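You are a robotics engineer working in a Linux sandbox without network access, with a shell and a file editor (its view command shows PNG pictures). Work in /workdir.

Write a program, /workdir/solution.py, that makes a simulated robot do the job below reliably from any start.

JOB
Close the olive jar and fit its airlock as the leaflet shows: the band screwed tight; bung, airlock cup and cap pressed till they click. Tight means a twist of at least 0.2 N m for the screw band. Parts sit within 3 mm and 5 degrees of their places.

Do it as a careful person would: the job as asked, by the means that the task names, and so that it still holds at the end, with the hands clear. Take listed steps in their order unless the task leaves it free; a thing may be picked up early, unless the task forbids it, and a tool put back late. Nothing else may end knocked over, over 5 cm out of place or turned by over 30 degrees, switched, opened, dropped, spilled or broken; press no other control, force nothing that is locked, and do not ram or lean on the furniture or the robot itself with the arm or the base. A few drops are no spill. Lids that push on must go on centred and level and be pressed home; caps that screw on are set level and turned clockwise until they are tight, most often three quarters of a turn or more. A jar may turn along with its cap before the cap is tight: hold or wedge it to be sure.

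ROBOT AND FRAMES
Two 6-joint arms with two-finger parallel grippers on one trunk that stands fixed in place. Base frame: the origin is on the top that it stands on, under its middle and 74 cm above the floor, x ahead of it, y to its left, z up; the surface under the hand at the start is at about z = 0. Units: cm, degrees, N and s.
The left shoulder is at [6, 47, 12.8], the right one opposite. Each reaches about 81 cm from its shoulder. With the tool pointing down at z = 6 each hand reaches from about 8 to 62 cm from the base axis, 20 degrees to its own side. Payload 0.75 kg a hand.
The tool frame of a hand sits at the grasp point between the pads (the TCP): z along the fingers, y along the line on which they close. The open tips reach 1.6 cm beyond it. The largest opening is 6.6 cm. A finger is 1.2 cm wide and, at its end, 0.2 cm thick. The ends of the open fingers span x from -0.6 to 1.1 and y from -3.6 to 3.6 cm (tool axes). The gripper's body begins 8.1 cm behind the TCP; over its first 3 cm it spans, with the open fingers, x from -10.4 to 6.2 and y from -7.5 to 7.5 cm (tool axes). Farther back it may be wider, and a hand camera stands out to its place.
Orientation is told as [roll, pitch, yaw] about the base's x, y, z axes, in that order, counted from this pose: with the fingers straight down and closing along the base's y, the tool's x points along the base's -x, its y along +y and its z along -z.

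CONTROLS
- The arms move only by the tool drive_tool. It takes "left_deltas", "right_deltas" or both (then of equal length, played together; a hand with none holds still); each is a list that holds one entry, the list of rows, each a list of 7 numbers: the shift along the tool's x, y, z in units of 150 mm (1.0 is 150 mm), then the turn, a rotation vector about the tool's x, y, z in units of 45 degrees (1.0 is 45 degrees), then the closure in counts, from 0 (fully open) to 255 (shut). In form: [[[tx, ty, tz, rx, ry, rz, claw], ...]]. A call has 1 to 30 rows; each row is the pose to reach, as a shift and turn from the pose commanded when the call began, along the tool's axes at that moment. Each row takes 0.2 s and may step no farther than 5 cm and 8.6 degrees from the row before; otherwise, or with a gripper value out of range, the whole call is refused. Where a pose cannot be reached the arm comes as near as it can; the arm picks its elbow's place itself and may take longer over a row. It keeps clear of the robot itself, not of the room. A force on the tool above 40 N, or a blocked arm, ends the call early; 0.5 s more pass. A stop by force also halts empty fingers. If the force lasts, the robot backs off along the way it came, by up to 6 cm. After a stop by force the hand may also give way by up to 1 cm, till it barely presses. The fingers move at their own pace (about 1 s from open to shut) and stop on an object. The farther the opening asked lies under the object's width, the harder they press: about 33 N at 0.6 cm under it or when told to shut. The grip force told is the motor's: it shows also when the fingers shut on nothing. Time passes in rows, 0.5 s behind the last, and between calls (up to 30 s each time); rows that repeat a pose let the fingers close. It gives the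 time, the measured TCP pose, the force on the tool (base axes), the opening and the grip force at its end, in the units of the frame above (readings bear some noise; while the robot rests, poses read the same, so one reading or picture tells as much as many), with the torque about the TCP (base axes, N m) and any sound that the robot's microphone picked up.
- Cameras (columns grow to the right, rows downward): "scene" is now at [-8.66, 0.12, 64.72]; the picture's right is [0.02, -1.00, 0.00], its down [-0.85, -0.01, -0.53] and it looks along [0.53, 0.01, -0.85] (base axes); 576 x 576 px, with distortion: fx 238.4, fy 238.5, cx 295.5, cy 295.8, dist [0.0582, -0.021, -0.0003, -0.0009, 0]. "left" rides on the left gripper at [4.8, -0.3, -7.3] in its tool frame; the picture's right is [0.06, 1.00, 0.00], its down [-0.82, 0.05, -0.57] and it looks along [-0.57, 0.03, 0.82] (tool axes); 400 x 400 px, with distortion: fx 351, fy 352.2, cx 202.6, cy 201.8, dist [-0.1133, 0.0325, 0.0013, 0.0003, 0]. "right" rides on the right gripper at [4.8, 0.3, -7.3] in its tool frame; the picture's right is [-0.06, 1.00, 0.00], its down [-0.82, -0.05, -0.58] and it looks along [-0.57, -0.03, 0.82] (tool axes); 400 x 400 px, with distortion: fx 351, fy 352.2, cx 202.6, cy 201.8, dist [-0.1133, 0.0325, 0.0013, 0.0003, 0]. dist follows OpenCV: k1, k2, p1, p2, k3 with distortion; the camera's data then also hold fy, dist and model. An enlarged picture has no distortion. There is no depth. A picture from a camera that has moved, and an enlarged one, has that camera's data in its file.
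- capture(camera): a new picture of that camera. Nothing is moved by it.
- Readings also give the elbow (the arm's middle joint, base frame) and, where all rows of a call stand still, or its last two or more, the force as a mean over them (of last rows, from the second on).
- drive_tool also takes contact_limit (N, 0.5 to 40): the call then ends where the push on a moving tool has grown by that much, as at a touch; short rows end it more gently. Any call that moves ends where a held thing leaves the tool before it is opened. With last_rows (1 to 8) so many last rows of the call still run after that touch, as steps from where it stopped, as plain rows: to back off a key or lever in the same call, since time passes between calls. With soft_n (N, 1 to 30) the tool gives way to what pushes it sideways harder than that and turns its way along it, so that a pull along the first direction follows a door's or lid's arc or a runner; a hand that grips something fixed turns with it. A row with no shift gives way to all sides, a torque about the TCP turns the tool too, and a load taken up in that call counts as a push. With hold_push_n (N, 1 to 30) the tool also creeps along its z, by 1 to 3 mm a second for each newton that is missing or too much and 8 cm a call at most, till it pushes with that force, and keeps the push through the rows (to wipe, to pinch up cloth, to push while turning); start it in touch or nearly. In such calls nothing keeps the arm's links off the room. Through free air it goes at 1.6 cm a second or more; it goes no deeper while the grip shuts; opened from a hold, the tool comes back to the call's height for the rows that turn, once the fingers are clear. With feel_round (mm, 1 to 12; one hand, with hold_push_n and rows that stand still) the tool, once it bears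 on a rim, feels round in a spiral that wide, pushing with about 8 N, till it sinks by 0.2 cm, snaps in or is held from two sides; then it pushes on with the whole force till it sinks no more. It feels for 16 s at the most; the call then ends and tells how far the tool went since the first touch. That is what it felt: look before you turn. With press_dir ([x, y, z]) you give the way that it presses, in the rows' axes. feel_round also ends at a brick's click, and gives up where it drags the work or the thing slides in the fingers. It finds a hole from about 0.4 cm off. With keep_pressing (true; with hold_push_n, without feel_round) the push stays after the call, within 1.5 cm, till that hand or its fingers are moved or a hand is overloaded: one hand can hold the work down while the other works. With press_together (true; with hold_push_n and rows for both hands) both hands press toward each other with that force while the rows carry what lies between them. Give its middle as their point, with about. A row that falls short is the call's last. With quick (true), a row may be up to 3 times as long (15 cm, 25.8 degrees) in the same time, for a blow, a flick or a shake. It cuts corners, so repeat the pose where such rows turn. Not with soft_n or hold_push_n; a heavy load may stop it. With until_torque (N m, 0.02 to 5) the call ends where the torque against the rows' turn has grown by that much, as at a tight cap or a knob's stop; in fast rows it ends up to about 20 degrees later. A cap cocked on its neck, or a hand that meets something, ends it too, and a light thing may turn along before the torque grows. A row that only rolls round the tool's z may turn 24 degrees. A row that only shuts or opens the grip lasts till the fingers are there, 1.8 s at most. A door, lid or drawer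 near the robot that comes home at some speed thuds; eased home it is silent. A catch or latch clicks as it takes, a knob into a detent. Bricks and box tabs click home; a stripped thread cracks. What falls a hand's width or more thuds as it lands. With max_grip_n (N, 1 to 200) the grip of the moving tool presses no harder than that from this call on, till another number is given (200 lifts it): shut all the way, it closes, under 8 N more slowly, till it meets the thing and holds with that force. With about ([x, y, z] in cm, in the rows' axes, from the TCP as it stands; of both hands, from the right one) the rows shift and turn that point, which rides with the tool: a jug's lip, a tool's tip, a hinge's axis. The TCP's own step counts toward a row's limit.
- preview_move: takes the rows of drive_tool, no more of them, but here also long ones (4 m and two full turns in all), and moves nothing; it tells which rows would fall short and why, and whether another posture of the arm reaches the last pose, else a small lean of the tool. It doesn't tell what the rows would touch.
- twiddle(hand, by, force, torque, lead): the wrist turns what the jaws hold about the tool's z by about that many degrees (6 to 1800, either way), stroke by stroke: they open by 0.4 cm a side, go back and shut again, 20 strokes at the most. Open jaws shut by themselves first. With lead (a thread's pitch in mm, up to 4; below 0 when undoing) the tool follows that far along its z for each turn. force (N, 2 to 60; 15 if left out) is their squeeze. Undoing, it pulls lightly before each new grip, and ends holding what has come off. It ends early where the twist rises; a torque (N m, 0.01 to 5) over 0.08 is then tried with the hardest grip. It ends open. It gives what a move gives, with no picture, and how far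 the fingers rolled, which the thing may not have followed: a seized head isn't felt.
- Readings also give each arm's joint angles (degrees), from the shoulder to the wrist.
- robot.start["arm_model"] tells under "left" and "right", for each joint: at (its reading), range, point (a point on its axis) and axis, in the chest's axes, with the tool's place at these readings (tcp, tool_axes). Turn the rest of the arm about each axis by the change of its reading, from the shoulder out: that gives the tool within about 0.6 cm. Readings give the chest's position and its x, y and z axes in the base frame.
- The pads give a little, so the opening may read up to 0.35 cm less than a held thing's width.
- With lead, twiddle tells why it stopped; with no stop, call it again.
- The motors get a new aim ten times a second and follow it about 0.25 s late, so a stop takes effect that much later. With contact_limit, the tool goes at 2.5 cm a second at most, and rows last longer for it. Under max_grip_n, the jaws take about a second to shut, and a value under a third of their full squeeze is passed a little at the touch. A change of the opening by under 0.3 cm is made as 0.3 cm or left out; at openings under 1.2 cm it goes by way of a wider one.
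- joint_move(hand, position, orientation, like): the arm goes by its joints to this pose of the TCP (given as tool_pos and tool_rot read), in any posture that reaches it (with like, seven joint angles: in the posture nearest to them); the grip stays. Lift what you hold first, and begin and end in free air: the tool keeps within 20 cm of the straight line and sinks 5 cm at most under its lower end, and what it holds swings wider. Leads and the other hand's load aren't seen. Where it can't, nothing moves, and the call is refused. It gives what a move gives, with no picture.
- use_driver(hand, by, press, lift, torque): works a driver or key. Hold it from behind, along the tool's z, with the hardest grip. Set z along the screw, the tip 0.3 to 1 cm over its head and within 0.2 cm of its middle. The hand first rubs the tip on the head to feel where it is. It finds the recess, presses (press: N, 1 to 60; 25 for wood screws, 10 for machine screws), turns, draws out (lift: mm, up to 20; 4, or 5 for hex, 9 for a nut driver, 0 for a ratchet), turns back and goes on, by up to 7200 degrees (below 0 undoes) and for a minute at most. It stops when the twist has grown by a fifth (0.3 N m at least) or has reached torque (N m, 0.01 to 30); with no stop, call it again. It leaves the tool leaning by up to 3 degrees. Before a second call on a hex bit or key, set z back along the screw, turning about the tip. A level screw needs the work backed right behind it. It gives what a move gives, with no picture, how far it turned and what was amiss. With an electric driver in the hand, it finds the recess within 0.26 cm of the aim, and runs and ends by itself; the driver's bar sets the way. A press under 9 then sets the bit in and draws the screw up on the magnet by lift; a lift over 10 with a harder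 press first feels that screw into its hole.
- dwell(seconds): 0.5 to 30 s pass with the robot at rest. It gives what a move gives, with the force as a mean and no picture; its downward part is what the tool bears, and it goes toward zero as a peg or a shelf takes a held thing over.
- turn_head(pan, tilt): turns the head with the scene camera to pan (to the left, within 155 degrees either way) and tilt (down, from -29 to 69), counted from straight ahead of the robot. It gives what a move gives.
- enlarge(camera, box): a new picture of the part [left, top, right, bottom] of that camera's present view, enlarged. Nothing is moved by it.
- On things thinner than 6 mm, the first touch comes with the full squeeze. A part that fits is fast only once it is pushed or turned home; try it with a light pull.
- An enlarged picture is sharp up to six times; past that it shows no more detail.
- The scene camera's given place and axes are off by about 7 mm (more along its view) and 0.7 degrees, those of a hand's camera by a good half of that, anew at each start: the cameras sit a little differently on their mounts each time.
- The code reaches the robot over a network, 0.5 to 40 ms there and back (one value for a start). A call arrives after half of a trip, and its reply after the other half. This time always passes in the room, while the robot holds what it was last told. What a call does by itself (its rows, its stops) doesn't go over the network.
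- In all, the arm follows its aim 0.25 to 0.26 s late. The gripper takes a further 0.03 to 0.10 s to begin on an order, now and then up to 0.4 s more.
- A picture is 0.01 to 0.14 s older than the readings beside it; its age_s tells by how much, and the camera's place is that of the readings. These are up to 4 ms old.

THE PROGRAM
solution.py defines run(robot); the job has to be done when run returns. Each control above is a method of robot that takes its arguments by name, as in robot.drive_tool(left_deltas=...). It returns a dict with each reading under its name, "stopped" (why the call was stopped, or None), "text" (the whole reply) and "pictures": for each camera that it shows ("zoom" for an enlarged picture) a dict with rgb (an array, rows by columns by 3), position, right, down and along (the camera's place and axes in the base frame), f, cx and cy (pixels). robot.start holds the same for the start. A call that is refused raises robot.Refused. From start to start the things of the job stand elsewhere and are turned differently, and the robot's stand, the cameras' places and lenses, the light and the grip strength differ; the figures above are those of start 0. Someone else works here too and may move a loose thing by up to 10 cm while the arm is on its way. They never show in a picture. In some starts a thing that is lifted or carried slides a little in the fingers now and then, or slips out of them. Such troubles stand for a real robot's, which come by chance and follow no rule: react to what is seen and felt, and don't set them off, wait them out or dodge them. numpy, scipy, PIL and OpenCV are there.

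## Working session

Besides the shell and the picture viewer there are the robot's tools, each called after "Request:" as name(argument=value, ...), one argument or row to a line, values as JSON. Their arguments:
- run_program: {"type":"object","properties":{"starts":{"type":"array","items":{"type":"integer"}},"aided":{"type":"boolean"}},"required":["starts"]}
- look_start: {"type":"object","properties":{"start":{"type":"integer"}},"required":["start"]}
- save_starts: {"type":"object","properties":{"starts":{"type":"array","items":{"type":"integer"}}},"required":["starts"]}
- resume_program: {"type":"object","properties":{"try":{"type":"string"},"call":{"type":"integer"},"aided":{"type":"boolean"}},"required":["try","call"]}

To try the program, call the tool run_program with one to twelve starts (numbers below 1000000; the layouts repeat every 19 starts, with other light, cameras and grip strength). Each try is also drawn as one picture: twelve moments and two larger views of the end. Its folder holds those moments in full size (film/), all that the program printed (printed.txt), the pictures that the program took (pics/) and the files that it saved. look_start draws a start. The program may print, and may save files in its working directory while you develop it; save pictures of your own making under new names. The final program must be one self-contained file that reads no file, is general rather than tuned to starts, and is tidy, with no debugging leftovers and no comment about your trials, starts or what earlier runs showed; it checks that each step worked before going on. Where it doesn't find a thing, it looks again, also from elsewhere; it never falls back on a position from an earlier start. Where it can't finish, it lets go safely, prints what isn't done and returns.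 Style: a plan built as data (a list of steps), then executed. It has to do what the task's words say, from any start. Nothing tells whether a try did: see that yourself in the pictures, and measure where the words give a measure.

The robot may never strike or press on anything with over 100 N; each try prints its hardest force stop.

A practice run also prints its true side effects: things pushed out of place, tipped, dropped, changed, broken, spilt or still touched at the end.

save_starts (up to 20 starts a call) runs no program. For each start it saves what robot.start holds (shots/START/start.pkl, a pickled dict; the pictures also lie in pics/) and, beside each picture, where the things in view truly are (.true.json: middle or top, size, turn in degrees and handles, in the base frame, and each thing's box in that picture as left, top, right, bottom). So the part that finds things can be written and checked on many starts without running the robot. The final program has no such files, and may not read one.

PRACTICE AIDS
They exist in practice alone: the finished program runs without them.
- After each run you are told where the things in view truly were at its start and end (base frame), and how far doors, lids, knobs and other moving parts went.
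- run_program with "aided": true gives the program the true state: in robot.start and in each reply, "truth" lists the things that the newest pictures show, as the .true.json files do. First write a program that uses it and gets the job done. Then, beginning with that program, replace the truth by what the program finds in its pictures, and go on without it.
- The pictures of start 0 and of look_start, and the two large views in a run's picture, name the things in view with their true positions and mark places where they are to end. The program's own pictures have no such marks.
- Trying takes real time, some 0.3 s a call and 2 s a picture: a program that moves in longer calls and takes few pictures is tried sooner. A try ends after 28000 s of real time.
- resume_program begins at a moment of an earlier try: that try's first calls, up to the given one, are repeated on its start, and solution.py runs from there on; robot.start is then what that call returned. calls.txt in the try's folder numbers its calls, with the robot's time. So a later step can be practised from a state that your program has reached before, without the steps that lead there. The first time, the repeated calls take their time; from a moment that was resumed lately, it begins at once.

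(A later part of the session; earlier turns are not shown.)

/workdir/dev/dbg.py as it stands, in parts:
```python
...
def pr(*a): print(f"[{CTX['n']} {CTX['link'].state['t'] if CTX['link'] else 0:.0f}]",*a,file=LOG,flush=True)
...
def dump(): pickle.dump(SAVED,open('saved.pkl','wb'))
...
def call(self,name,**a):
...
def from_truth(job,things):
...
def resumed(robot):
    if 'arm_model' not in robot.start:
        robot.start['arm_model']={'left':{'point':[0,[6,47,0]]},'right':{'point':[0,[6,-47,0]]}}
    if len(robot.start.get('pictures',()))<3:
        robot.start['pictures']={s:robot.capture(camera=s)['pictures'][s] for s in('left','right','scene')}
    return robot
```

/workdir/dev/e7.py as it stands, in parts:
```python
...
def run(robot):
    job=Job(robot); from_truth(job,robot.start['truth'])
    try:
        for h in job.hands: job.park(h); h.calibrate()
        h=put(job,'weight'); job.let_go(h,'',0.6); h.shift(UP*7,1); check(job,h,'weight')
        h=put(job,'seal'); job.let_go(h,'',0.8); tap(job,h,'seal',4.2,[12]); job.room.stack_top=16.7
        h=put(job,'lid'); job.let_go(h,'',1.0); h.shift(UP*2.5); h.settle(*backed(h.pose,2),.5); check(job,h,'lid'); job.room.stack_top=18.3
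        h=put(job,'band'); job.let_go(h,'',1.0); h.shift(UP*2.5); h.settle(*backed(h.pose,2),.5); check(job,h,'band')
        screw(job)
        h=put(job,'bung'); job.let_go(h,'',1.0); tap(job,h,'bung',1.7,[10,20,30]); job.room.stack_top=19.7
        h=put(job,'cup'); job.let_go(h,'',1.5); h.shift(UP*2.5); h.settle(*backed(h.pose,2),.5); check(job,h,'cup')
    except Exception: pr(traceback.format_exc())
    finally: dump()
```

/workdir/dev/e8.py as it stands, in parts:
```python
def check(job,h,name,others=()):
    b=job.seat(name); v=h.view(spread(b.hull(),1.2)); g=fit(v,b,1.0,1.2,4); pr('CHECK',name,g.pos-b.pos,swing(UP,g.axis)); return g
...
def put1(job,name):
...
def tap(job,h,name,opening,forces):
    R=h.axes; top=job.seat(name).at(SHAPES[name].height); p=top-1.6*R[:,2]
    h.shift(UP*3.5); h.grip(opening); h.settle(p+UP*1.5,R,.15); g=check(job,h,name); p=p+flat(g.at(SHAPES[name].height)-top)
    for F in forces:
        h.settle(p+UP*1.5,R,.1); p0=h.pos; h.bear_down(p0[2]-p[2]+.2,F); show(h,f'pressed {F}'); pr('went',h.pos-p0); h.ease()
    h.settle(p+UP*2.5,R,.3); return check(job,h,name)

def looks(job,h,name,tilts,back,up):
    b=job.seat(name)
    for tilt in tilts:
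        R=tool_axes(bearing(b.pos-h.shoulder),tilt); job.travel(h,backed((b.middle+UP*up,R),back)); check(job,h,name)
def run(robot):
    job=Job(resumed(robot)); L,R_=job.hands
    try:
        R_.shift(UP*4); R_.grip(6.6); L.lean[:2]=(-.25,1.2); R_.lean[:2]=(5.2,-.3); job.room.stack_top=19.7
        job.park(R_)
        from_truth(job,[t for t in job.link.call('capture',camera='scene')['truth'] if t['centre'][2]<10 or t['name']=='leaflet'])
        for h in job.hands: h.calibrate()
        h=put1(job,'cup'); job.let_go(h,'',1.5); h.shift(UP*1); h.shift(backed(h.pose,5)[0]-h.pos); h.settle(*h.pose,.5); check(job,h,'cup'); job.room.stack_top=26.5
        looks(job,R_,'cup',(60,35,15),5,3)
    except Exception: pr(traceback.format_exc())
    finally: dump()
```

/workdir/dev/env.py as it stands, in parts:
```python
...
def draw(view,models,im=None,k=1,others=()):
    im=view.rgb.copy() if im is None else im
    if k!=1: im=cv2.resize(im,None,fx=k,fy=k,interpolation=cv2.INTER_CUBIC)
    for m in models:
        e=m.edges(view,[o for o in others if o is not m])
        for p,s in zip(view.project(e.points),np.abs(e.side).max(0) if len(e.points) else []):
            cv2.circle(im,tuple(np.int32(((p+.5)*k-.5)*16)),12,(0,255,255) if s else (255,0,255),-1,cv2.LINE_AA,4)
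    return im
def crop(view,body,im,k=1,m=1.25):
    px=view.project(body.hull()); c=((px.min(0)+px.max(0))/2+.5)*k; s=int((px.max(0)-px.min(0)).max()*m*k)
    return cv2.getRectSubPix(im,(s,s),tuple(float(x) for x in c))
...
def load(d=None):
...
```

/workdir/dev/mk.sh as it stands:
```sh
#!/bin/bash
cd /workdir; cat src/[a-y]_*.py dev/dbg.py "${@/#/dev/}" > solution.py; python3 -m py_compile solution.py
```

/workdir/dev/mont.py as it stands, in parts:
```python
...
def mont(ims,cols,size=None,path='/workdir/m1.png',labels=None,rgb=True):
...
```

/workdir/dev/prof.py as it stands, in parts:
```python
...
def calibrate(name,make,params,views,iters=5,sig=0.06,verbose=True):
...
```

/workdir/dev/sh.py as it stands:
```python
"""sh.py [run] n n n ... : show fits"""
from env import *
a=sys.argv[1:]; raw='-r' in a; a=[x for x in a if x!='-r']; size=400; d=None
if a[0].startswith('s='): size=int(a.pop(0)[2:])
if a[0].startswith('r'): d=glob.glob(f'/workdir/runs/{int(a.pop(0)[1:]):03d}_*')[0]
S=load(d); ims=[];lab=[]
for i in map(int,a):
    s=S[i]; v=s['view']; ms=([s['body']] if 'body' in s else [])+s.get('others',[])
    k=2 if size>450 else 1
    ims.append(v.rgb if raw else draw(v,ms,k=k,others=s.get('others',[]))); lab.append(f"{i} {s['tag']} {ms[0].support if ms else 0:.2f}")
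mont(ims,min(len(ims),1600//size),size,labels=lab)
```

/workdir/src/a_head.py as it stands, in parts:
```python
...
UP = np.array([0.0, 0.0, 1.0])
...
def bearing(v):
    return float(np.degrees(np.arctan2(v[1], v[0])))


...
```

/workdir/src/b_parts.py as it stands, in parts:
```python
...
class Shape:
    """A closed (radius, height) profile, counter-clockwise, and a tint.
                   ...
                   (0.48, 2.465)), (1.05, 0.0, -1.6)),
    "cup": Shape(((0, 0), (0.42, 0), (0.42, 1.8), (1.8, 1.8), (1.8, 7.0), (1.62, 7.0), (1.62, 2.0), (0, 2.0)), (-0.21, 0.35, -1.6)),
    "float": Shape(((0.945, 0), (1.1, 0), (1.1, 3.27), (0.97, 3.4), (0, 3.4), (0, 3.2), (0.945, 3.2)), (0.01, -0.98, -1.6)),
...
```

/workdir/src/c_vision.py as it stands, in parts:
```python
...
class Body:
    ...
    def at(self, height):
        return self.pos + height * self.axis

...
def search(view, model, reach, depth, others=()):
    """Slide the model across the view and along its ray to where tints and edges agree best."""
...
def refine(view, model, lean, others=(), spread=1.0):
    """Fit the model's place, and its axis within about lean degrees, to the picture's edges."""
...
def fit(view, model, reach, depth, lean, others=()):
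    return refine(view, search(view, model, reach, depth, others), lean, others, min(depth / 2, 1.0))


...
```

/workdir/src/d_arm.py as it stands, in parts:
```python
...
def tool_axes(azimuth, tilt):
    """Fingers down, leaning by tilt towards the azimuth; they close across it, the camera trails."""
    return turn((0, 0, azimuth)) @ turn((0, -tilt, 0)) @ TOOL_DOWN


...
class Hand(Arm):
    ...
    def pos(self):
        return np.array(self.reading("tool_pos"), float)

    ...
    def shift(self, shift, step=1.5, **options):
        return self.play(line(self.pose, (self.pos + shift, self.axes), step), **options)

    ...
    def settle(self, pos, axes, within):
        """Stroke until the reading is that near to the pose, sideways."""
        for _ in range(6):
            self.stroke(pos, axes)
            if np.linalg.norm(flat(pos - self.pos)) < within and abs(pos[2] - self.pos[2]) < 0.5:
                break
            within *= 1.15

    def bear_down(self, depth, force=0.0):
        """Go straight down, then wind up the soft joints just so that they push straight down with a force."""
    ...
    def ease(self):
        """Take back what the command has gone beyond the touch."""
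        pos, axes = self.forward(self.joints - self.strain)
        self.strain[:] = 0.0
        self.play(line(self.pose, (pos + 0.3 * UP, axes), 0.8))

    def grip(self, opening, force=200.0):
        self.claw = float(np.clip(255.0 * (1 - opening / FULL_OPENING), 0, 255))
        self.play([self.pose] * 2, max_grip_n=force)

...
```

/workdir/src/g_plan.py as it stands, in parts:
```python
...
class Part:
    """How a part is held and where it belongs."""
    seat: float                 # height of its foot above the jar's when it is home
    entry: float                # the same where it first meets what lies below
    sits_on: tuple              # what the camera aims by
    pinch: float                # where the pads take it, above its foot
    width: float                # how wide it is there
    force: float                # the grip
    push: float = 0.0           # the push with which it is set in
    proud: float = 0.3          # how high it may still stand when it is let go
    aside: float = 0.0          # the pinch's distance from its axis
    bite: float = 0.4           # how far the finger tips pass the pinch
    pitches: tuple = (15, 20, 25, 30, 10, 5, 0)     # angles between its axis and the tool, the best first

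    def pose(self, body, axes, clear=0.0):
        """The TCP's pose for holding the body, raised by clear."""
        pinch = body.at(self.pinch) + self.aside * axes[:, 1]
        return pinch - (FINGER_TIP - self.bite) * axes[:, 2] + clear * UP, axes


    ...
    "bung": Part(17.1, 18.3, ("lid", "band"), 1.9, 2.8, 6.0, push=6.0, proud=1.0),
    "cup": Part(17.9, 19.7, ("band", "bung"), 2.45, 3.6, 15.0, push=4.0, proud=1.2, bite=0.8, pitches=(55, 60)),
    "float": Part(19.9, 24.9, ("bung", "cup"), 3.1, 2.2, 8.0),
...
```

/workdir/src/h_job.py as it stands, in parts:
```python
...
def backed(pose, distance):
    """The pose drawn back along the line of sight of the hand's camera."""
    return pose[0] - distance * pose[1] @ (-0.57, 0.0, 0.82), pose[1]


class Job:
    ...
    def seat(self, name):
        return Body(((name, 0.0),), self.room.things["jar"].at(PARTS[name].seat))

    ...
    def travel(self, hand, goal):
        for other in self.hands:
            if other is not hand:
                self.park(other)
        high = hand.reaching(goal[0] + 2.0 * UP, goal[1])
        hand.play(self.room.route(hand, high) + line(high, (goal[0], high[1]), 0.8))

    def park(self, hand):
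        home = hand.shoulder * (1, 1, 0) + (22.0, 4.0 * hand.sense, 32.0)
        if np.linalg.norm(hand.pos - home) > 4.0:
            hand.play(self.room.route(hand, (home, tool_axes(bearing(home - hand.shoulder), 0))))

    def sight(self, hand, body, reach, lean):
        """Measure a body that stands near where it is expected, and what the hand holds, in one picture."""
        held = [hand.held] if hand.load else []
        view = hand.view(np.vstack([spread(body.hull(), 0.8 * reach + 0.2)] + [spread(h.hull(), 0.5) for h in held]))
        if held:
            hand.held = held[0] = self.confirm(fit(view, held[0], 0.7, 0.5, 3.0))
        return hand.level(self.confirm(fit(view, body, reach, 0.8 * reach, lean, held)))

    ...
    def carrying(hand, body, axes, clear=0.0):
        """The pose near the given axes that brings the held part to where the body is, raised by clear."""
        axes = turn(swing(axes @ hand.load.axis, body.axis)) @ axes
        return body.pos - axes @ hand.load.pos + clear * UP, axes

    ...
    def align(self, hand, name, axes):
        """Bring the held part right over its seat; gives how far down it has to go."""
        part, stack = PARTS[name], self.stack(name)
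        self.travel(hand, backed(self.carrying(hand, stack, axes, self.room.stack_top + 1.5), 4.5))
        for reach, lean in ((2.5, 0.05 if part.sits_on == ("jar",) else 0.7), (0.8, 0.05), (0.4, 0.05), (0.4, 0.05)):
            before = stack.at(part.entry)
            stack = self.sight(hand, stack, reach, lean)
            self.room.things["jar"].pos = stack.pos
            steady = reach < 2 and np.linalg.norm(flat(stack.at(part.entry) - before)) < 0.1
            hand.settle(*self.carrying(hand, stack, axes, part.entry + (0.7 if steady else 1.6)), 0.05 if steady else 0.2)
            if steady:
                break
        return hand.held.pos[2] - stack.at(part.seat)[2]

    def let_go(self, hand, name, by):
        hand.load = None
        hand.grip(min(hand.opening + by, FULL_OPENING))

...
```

View /workdir/m1.png

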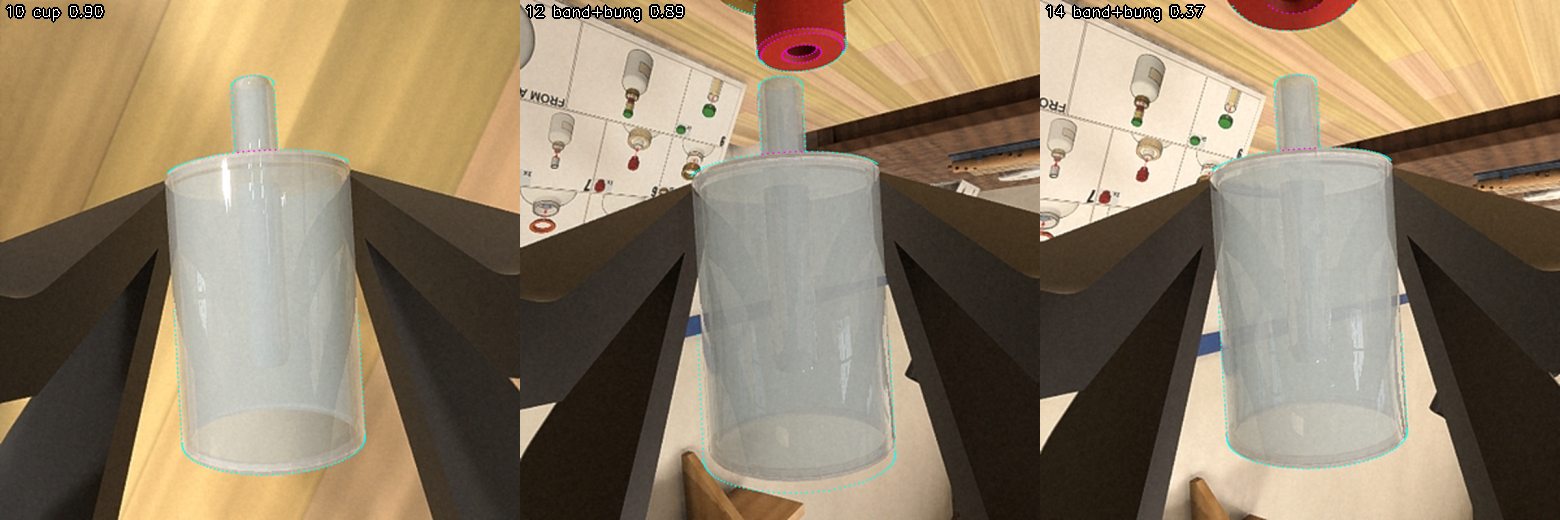

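```bash
cd /workdir/dev && cat > t13.py <<'E'
from prof import *
V=[]
for d in ('015','016'):
    S=load(glob.glob(f'/workdir/runs/{d}_*')[0])
    V+=[(s['view'],s['body']) for s in S if s['tag']=='cup' and s['body'].support>.8 and s['body'].pos[2]<10]
print(len(V))
make=lambda rs,c,cz,zs,cb,h,ct,ri:((0,0),(rs-c,0),(rs,cz),(rs,zs),(1.8-cb,zs),(1.8,zs+cb),(1.8,h-ct),(1.8-ct,h),(ri,h),(ri,2.0),(0,2.0))
B=calibrate('cup',make,dict(rs=.42,c=.06,cz=.08,zs=1.8,cb=.06,h=7.0,ct=.04,ri=1.62),V)
ims=[crop(v,b,draw(v,[b],k=3),3,1.1) for (v,_),b in zip(V,B)]
mont([ims[0],ims[2],ims[-1]],3,533)
E
python3 t13.py
```

```text
16
cup rs=0.438(0.002) c=0.118(0.008) cz=0.123(0.008) zs=1.804(0.004) cb=0.080(0.003) h=7.030(0.007) ct=-0.000(0.003) ri=1.623(0.054) sup [0.94, 0.95, 0.96, 0.86, 0.94, 0.94, 0.92, 0.96, 0.96, 0.95, 0.95, 0.94, 0.94, 0.94, 0.94, 0.96]
```

View /workdir/m1.png

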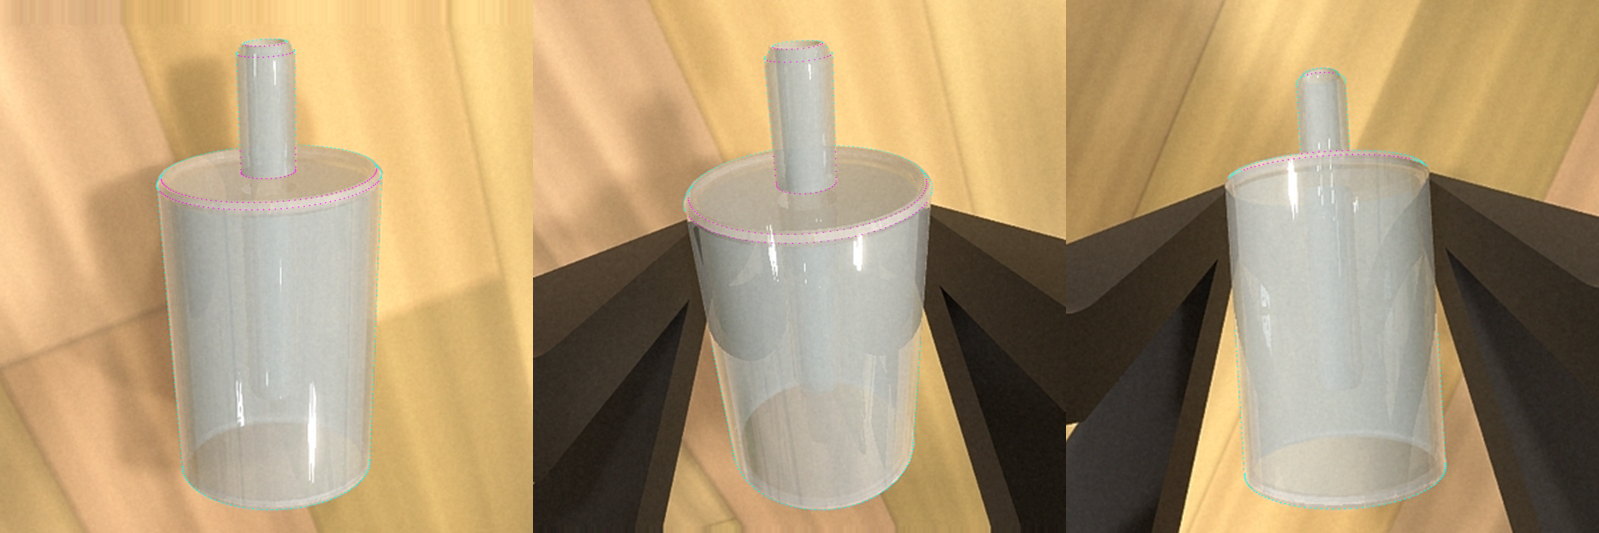

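```bash
cd /workdir && python3 - <<'E'
p='src/b_parts.py'; s=open(p).read()
s=s.replace('''Shape(((0, 0), (0.42, 0), (0.42, 1.8), (1.8, 1.8), (1.8, 7.0), (1.62, 7.0), (1.62, 2.0), (0, 2.0)), (-0.21, 0.35, -1.6)),''','''Shape(((0, 0), (0.32, 0), (0.44, 0.12), (0.44, 1.8), (1.72, 1.8), (1.8, 1.88), (1.8, 7.02), (1.62, 7.02),
                  (1.62, 2.0), (0, 2.0)), (-0.21, 0.35, -1.6)),''')
open(p,'w').write(s)
p='src/c_vision.py'; s=open(p).read()
s=s.replace('''    return refine(view, search(view, model, reach, depth, others), lean, others, min(depth / 2, 1.0))''','''    guesses = (model, search(view, model, reach, depth, others))
    return max((refine(view, guess, lean, others, min(depth / 2, 1.0)) for guess in guesses), key=lambda m: m.support)''')
open(p,'w').write(s)
p='src/g_plan.py'; s=open(p).read()
s=s.replace('''    pitches: tuple =''','''    look: tuple = (1.6, 0.0)    # how far above its entry and how far back it waits for a close look
    pitches: tuple =''').replace("bite=0.8, pitches","bite=0.8, look=(0.6, 2.0), pitches")
open(p,'w').write(s)
p='src/h_job.py'; s=open(p).read()
s=s.replace('''            hand.settle(*self.carrying(hand, stack, axes, part.entry + (0.7 if steady else 1.6)), 0.05 if steady else 0.2)
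            if steady:
                break
''','''            if steady:
                break
            hand.settle(*backed(self.carrying(hand, stack, axes, part.entry + part.look[0]), part.look[1]), 0.2)
        hand.settle(*self.carrying(hand, stack, axes, part.entry + 0.7), 0.05)
''')
open(p,'w').write(s)
E
dev/mk.sh e8.py
```

```text
(no output)
```

Request:
resume_program(
  try="013_start8",
  call=195,
  aided=true,
)

```text
start 8: the program ran to its end; ended at 477 s after 58 calls; force stops 0; side effects: none; picture: runs/017_start8/film.png
truly, at the start (base frame, cm): olive jar middle [27.6, -8.0, 8.3], turned -98.0 degrees; stoneware weight middle [12.9, 2.6, 1.3], turned 97.0 degrees; rubber seal middle [38.6, 0.1, 0.4], turned -93.0 degrees; lid with a hole middle [14.3, 29.9, 1.1], turned -12.0 degrees; airlock float middle [26.2, -34.2, 1.7], turned 27.0 degrees; screw band middle [38.4, 15.5, 0.9], turned 5.0 degrees; rubber bung middle [37.5, -32.8, 1.3], turned 27.0 degrees; airlock cup middle [45.3, -8.3, 1.8], turned 167.0 degrees; airlock cap middle [18.8, -21.5, 0.6], turned -34.0 degrees; airlock holder middle [35.5, -21.0, 1.1], turned -90.0 degrees
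truly, at the end (base frame, cm): olive jar middle [26.0, -8.3, 8.3], turned 171.0 degrees; stoneware weight middle [25.9, -8.4, 14.4], turned -71.0 degrees; lid with a hole middle [26.0, -8.3, 17.2], turned 41.0 degrees; airlock float middle [26.2, -34.2, 1.7], turned 27.0 degrees; screw band middle [26.0, -8.3, 16.2], turned 62.0 degrees; rubber bung middle [26.0, -8.3, 18.4], turned 58.0 degrees; airlock cup middle [26.0, -8.3, 21.5], turned -160.0 degrees; airlock cap middle [18.8, -21.5, 0.6], turned -34.0 degrees; airlock holder middle [35.5, -21.0, 1.1], turned -90.0 degrees
```

```bash
cd /workdir && cut -c1-200 $(ls -d runs/* | tail -1)/log.txt | tail -n +14
```

```text
[22 426]   fit#5 cup moved [-0.01  0.17 -1.4 ] turn [0.81 0.51 0.27] at [41.21 -4.22  0.42] sup 0.92 fill 0.94 
[24 428]   fit#6 cup moved [-0.3  -0.14 -0.04] turn [0.04 0.02 0.72] at [40.97 -4.54  0.34] sup 0.92 fill 0.94 
[26 431]   fit#7 cup moved [-0.03  0.    0.05] turn [0.1  0.07 0.27] at [40.93 -4.55  0.39] sup 0.92 fill 0.95 
[30 436]   fit#8 cup moved [0.12 0.01 0.32] turn [0.33 0.22 0.63] at [40.36 -4.91  3.02] sup 0.91 fill 0.97 
[30 436] load [ 2.11 -0.03  2.06] [-0.83  0.02 -0.56] lean [ 4.43 -0.47 -0.  ] w 3.53
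[30 436] align right cup
[33 445]    TRUE cup [-2.  -5.2 26.2] tilt 2
[33 445]   fit#9 cup moved [ 0.02  0.07 -0.02] turn [-1.92  1.71 -0.03] at [ 23.58 -12.56  22.99] sup 0.86 fill 0.99 
[33 445]   fit#10 band+bung moved [-0.36  0.96  0.3 ] turn [-0.63 -1.44  0.  ] at [26.08 -7.53  0.31] sup 0.77 fill 0.94 rel [-1.93 -5.28  0.01]
[36 449]    TRUE cup [-0.8 -1.8 23.7] tilt 1
[36 449]   fit#11 cup moved [ 0.01 -0.01 -0.01] turn [-0.19  0.02 -0.  ] at [24.48 -9.01 20.59] sup 0.87 fill 0.99 
[36 449]   fit#12 band+bung moved [-0.17  0.12  0.01] turn [-0.01 -0.01 -0.  ] at [25.27 -7.13  0.32] sup 0.83 fill 0.95 rel [-0.79 -1.88  0.  ]
[38 452]    TRUE cup [-1.  -1.6 23.6] tilt 1
[38 452]   fit#13 cup moved [0.   0.01 0.02] turn [ 0.05 -0.03 -0.  ] at [24.34 -8.81 20.42] sup 0.87 fill 0.99 
[38 452]   fit#14 band+bung moved [0.02 0.03 0.05] turn [-0.01 -0.02  0.  ] at [25.29 -7.11  0.37] sup 0.78 fill 0.87 rel [-0.94 -1.71  0.  ]
[40 457] depth 2.42 miss [ 0.   -0.04  2.42]
[41 459] went [-0.11  0.06 -2.33] short 0.09
[41 459]  p [24.95 -7.61 21.25] F [-0.7, 1.2, 9.7] [0.69, -0.18, 3.19] M [0.05, -0.14, 0.07] w 3.5 16.0
[43 460]    TRUE cup [ 0.   0.  21.5] tilt 1
[43 460]   fit#15 cup moved [-0.01 -0.   -0.01] turn [-0.77  0.8  -0.01] at [25.1  -7.15 18.37] sup 0.78 fill 0.93 
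[43 460] PROUD [-0.18 -0.05  0.1 ] [-1.06  0.52  0.  ]
[43 460] let_go right  1.5
[49 467]    TRUE cup [ 0.   0.  21.5] tilt 0
[49 467]   fit#16 cup moved [-0.34  0.12  0.07] turn [-1.32 -0.32  0.  ] at [24.96 -7.07 18.35] sup 0.67 fill 0.93 
[49 467] CHECK cup [-0.32  0.03  0.07] [-1.32 -0.32  0.  ]
[51 470]   fit#17 cup moved [-0.13  0.03  0.13] turn [ 0.38 -1.22  0.  ] at [25.23 -7.05 18.4 ] sup 0.71 fill 0.94 
[51 470] CHECK cup [-0.06  0.05  0.13] [ 0.38 -1.22  0.  ]
[53 474]   fit#18 cup moved [ 0.87 -0.23 -0.07] turn [-0.12 -0.58  0.  ] at [26.19 -7.34 18.2 ] sup 0.88 fill 0.95 
[53 474] CHECK cup [ 0.9  -0.24 -0.07] [-0.12 -0.58  0.  ]
[55 477]   fit#19 cup moved [ 1.18 -0.24 -0.29] turn [ 0.27 -0.    0.  ] at [26.46 -7.32 17.98] sup 0.93 fill 0.90 
[55 477] CHECK cup [ 1.18 -0.22 -0.29] [ 0.27 -0.    0.  ]
```

```bash
cd /workdir/dev && python3 sh.py s=400 -r 12 17 18 19
```

```text
(no output)
```

View /workdir/m1.png

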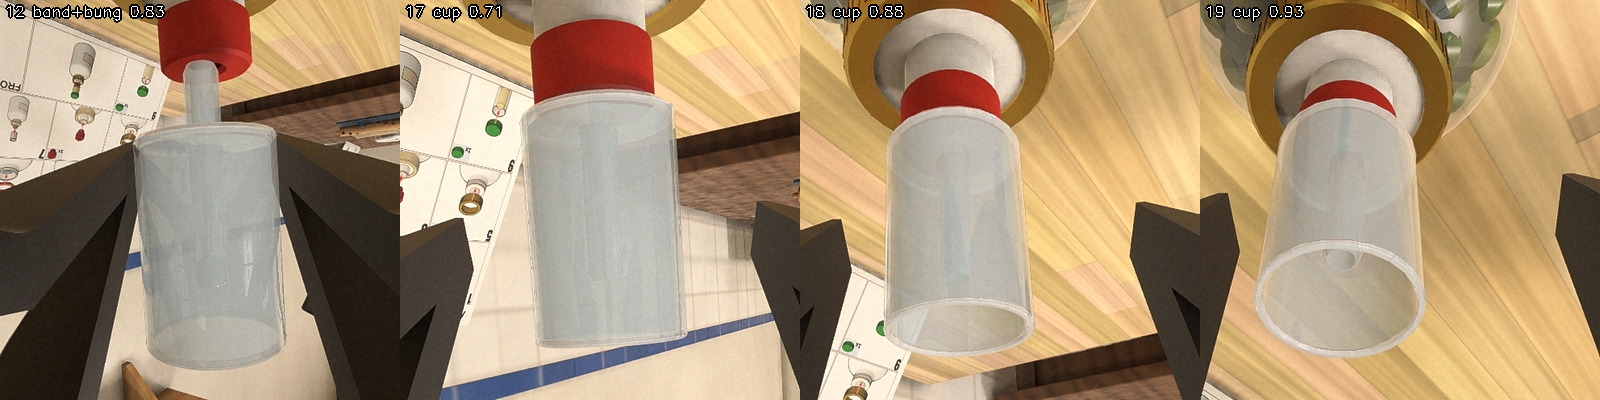

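```bash
cd /workdir/dev && cat > t13.py <<'E'
from prof import *
S=load(glob.glob(f'/workdir/runs/017_*')[0])
V=[(S[i]['view'],S[i]['body']) for i in (19,18,2,6)]
make=lambda ri,h,rt,zt,ci:((0,0),(.32,0),(.44,.12),(.44,1.8),(1.72,1.8),(1.8,1.88),(1.8,h),(ri+ci,h),(ri,h-ci),(ri,2.0),(rt,2.0),(rt,zt),(0,zt))
B=calibrate('cup',make,dict(ri=1.6,h=7.0,rt=.44,zt=5.3,ci=.05),V,sig=.15)
ims=[crop(v,b,draw(v,[b],k=4),4,.8) for (v,_),b in zip(V,B)]
mont([ims[0],cv2.resize(V[0][0].rgb[220:380,60:240],None,fx=5,fy=5,interpolation=cv2.INTER_CUBIC)],2,750)
E
python3 t13.py
cd /workdir; python3 - <<'E'
s=open('/workdir/dev/e8.py').read()
s=s[:s.index('def run(robot)')].replace("[10,20,30]","[10]").replace("""pr('went',h.pos-p0); h.ease()""","""pr('went',h.pos-p0); h.ease()
        if 'snap' in r['text']: break""").replace("h.bear_down(p0[2]-p[2]+.2,F)","r=h.bear_down(p0[2]-p[2]+.2,F)")+'''
def run(robot):
    job=Job(resumed(robot)); L,R_=job.hands
    try:
        R_.shift(UP*4); R_.grip(6.6); L.lean[:2]=(-.25,1.2); R_.lean[:2]=(5.2,-.3); job.room.stack_top=25
        job.park(R_)
        from_truth(job,[t for t in job.link.call('capture',camera='scene')['truth'] if t['centre'][2]<10 or t['name']=='leaflet'])
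        for h in job.hands: h.calibrate()
        h=R_; b=job.seat('cup'); R=tool_axes(bearing(b.pos-h.shoulder),15); job.travel(h,backed((b.at(10),R),3))
        b=job.sight(h,b,2,2); job.room.things['jar'].pos=b.at(-17.9); h.settle(b.at(10),R,.3)
        tap(job,h,'cup',3.15,[6,10,14,18,22,26])
        h=put1(job,'float'); job.let_go(h,'',.4); h.shift(UP*4); h.settle(*h.pose,.5); check(job,h,'float'); looks(job,h,'float',(0,),3,7)
        h=put1(job,'cap'); job.let_go(h,'',1.0); tap(job,h,'cap',2.5,[6,10,14,18,22,26]); job.room.stack_top=25.5; looks(job,h,'cap',(45,),5,3)
    except Exception: pr(traceback.format_exc())
    finally: dump()
'''
open('/workdir/dev/e9.py','w').write(s)
E
dev/mk.sh e9.py
```

```text
cup ri=1.612(0.006) h=7.036(0.012) rt=0.465(0.042) zt=5.332(0.091) ci=0.062(0.006) sup [0.92, 0.85, 0.96, 0.91]
```

View /workdir/m1.png

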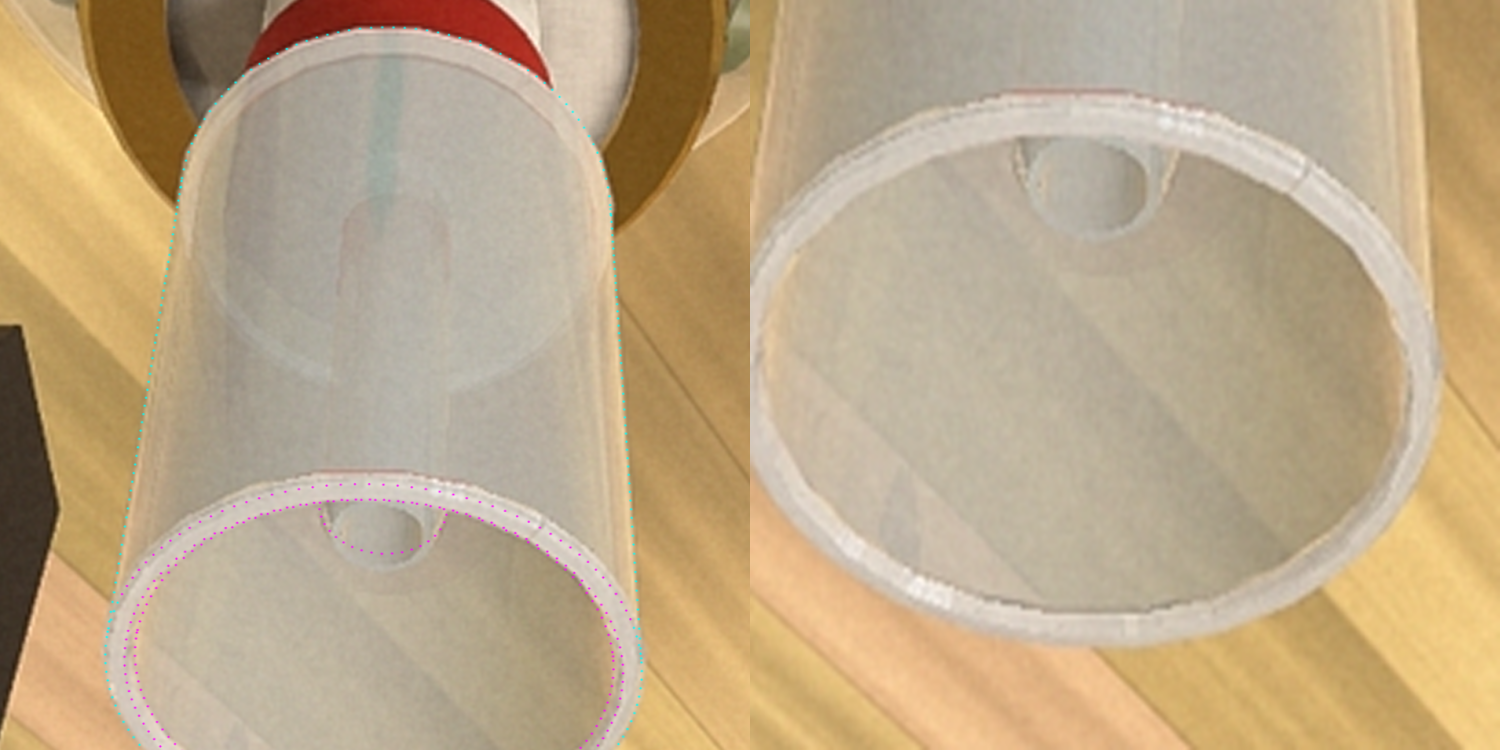

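Request:
resume_program(
  try="017_start8",
  call=58,
  aided=true,
)

```text
start 8: the program ran to its end; ended at 109 s after 12 calls; force stops 0; side effects: none; picture: runs/018_start8/film.png
truly, at the start (base frame, cm): olive jar middle [27.6, -8.0, 8.3], turned -98.0 degrees; stoneware weight middle [12.9, 2.6, 1.3], turned 97.0 degrees; rubber seal middle [38.6, 0.1, 0.4], turned -93.0 degrees; lid with a hole middle [14.3, 29.9, 1.1], turned -12.0 degrees; airlock float middle [26.2, -34.2, 1.7], turned 27.0 degrees; screw band middle [38.4, 15.5, 0.9], turned 5.0 degrees; rubber bung middle [37.5, -32.8, 1.3], turned 27.0 degrees; airlock cup middle [45.3, -8.3, 1.8], turned 167.0 degrees; airlock cap middle [18.8, -21.5, 0.6], turned -34.0 degrees; airlock holder middle [35.5, -21.0, 1.1], turned -90.0 degrees
truly, at the end (base frame, cm): olive jar middle [27.5, -8.0, 8.3], turned -98.0 degrees; stoneware weight middle [27.5, -8.0, 14.4], turned 18.0 degrees; rubber seal middle [27.6, -7.9, 16.3], turned -64.0 degrees; lid with a hole middle [14.3, 29.9, 1.1], turned -12.0 degrees; airlock float middle [26.2, -34.2, 1.7], turned 27.0 degrees; screw band middle [38.4, 15.5, 0.9], turned 5.0 degrees; rubber bung middle [37.5, -32.8, 1.3], turned 27.0 degrees; airlock cup middle [45.3, -8.3, 1.8], turned 167.0 degrees; airlock cap middle [18.8, -21.5, 0.6], turned -34.0 degrees; airlock holder middle [35.5, -21.0, 1.1], turned -90.0 degrees
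```

```bash
cd /workdir && head -3 runs/017_start8/calls.txt; tail -2 runs/017_start8/calls.txt; cut -c1-200 $(ls -d runs/* | tail -1)/log.txt | tail -n +2
```

```text
1 1.7 s drive_tool
2 1.7 s capture
3 4.2 s drive_tool
252 476.7 s drive_tool
253 476.7 s enlarge
[5 98]   fit#0 fingers moved [-0.1  -0.49 -0.46] turn  at [27.35 -8.54 18.13] sup 0.71  
[6 98]   fit#1 fingers moved [-0.67  0.1  -0.1 ] turn  at [ 27.76 -42.86  31.63] sup 1.00  
[9 108]   fit#2 cup moved [-0.29 -0.19  0.32] turn [ 1.42  0.66 -0.  ] at [27.17 -8.1  18.22] sup 0.19 fill 0.16 
[9 108] Traceback (most recent call last):
  File "solution.py", line 1138, in run
    b=job.sight(h,b,2,2); job.room.things['jar'].pos=b.at(-17.9); h.settle(b.at(10),R,.3)
  File "solution.py", line 922, in sight
    return hand.level(self.confirm(fit(view, body, reach, 0.8 * reach, lean, held)))
                      ~~~~~~~~~~~~^^^^^^^^^^^^^^^^^^^^^^^^^^^^^^^^^^^^^^^^^^^^^^^^^
  File "solution.py", line 927, in confirm
    raise Trouble(f"the {body.parts[-1][0]} is not where it was expected")
<run_path>.Trouble: the cup is not where it was expected
```

Request:
resume_program(
  try="017_start8",
  call=253,
  aided=true,
)

```text
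start 8: the program ran to its end; ended at 487 s after 11 calls; force stops 0; side effects: none; picture: runs/019_start8/film.png
truly, at the start (base frame, cm): olive jar middle [27.6, -8.0, 8.3], turned -98.0 degrees; stoneware weight middle [12.9, 2.6, 1.3], turned 97.0 degrees; rubber seal middle [38.6, 0.1, 0.4], turned -93.0 degrees; lid with a hole middle [14.3, 29.9, 1.1], turned -12.0 degrees; airlock float middle [26.2, -34.2, 1.7], turned 27.0 degrees; screw band middle [38.4, 15.5, 0.9], turned 5.0 degrees; rubber bung middle [37.5, -32.8, 1.3], turned 27.0 degrees; airlock cup middle [45.3, -8.3, 1.8], turned 167.0 degrees; airlock cap middle [18.8, -21.5, 0.6], turned -34.0 degrees; airlock holder middle [35.5, -21.0, 1.1], turned -90.0 degrees
truly, at the end (base frame, cm): olive jar middle [26.0, -8.3, 8.3], turned 171.0 degrees; lid with a hole middle [26.0, -8.3, 17.2], turned 41.0 degrees; airlock float middle [26.2, -34.2, 1.7], turned 27.0 degrees; screw band middle [26.0, -8.3, 16.2], turned 62.0 degrees; rubber bung middle [26.0, -8.3, 18.4], turned 58.0 degrees; airlock cup middle [3.7, -23.6, 1.8], turned 114.0 degrees; airlock cap middle [18.8, -21.5, 0.6], turned -34.0 degrees; airlock holder middle [35.5, -21.0, 1.1], turned -90.0 degrees
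```

```bash
cd /workdir && cut -c1-200 $(ls -d runs/* | tail -1)/log.txt | tail -n +2
```

```text
[5 482]   fit#0 fingers moved [ 0.2  -0.29 -0.61] turn  at [28.19 42.81 31.16] sup 0.97  
[6 482]   fit#1 fingers moved [-0.67  0.08 -0.11] turn  at [ 27.88 -42.77  31.7 ] sup 1.00  
[8 487]   fit#2 cup moved [-0.06 -0.42 -0.07] turn [ 1.25 -0.79  0.  ] at [25.99 -8.64 17.83] sup 0.34 fill 0.20 
[8 487] Traceback (most recent call last):
  File "solution.py", line 1138, in run
    b=job.sight(h,b,2,2); job.room.things['jar'].pos=b.at(-17.9); h.settle(b.at(10),R,.3)
  File "solution.py", line 922, in sight
    return hand.level(self.confirm(fit(view, body, reach, 0.8 * reach, lean, held)))
                      ~~~~~~~~~~~~^^^^^^^^^^^^^^^^^^^^^^^^^^^^^^^^^^^^^^^^^^^^^^^^^
  File "solution.py", line 927, in confirm
    raise Trouble(f"the {body.parts[-1][0]} is not where it was expected")
<run_path>.Trouble: the cup is not where it was expected
```

View /workdir/runs/019_start8/film.png

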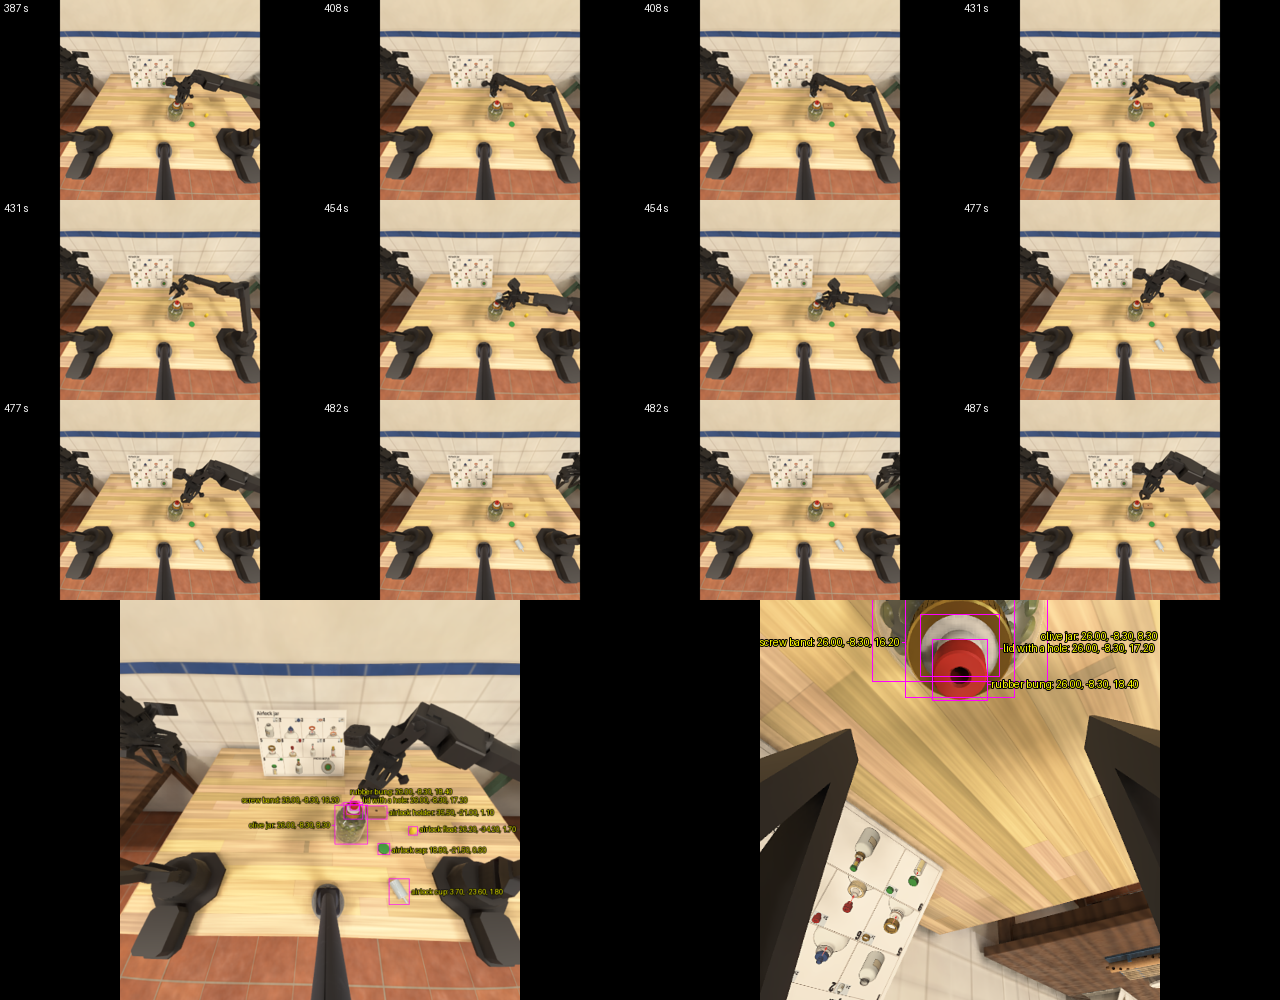

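```bash
cd /workdir && head -3 runs/019_start8/log.txt | cut -c1-250; tail -12 runs/019_start8/calls.txt
```

```text
[4 482]    TRUE weight [-0.1 -0.1 14.4] tilt 0; lid [ 0.   0.  17.2] tilt 0; band [ 0.   0.  16.2] tilt 0 yaw 62.0; bung [ 0.   0.  18.4] tilt 0; JAR [26.0, -8.3, 8.3, 171.0, 0]
[5 482]   fit#0 fingers moved [ 0.2  -0.29 -0.61] turn  at [28.19 42.81 31.16] sup 0.97  
[6 482]   fit#1 fingers moved [-0.67  0.08 -0.11] turn  at [ 27.88 -42.77  31.7 ] sup 1.00  
253 476.7 s enlarge
254 476.7 s capture
255 476.7 s capture
256 476.8 s capture
257 477.9 s drive_tool
258 478.8 s drive_tool
259 482.1 s drive_tool
260 482.1 s capture
261 482.2 s capture
262 482.6 s capture
263 487.0 s drive_tool
264 487.0 s enlarge
```

```bash
cd /workdir; python3 - <<'E'
s=open('/workdir/dev/e9.py').read()
s=s.replace("job.room.stack_top=25\n","job.room.stack_top=19.7\n")
s=s.replace("""        h=R_; b=job.seat('cup');""","""        h=put1(job,'cup'); job.let_go(h,'',1.5); h.shift(UP*1); h.shift(backed(h.pose,5)[0]-h.pos); job.room.stack_top=25
        h=R_; b=job.seat('cup');""")
open('/workdir/dev/e9.py','w').write(s)
p='src/b_parts.py'; s=open(p).read()
s=s.replace('''(1.8, 7.02), (1.62, 7.02),
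                  (1.62, 2.0), (0, 2.0))''','''(1.8, 7.02), (1.67, 7.02),
                  (1.61, 6.96), (1.61, 2.0), (0, 2.0))''')
open(p,'w').write(s)
E
dev/mk.sh e9.py
```

```text
(no output)
```

Request:
resume_program(
  try="013_start8",
  call=195,
  aided=true,
)

```text
start 8: the program ran to its end; ended at 572 s after 121 calls; force stops 0; side effects: none; picture: runs/020_start8/film.png
truly, at the start (base frame, cm): olive jar middle [27.6, -8.0, 8.3], turned -98.0 degrees; stoneware weight middle [12.9, 2.6, 1.3], turned 97.0 degrees; rubber seal middle [38.6, 0.1, 0.4], turned -93.0 degrees; lid with a hole middle [14.3, 29.9, 1.1], turned -12.0 degrees; airlock float middle [26.2, -34.2, 1.7], turned 27.0 degrees; screw band middle [38.4, 15.5, 0.9], turned 5.0 degrees; rubber bung middle [37.5, -32.8, 1.3], turned 27.0 degrees; airlock cup middle [45.3, -8.3, 1.8], turned 167.0 degrees; airlock cap middle [18.8, -21.5, 0.6], turned -34.0 degrees; airlock holder middle [35.5, -21.0, 1.1], turned -90.0 degrees
truly, at the end (base frame, cm): olive jar middle [26.0, -8.3, 8.3], turned 171.0 degrees; stoneware weight middle [25.9, -8.4, 14.4], turned -71.0 degrees; lid with a hole middle [26.0, -8.3, 17.2], turned 41.0 degrees; screw band middle [26.0, -8.3, 16.2], turned 62.0 degrees; rubber bung middle [26.0, -8.3, 18.4], turned 58.0 degrees; airlock cup middle [26.0, -8.3, 21.4], turned -129.0 degrees; airlock cap middle [26.0, -8.3, 24.6], turned -61.0 degrees; airlock holder middle [35.5, -21.0, 1.1], turned -90.0 degrees
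```

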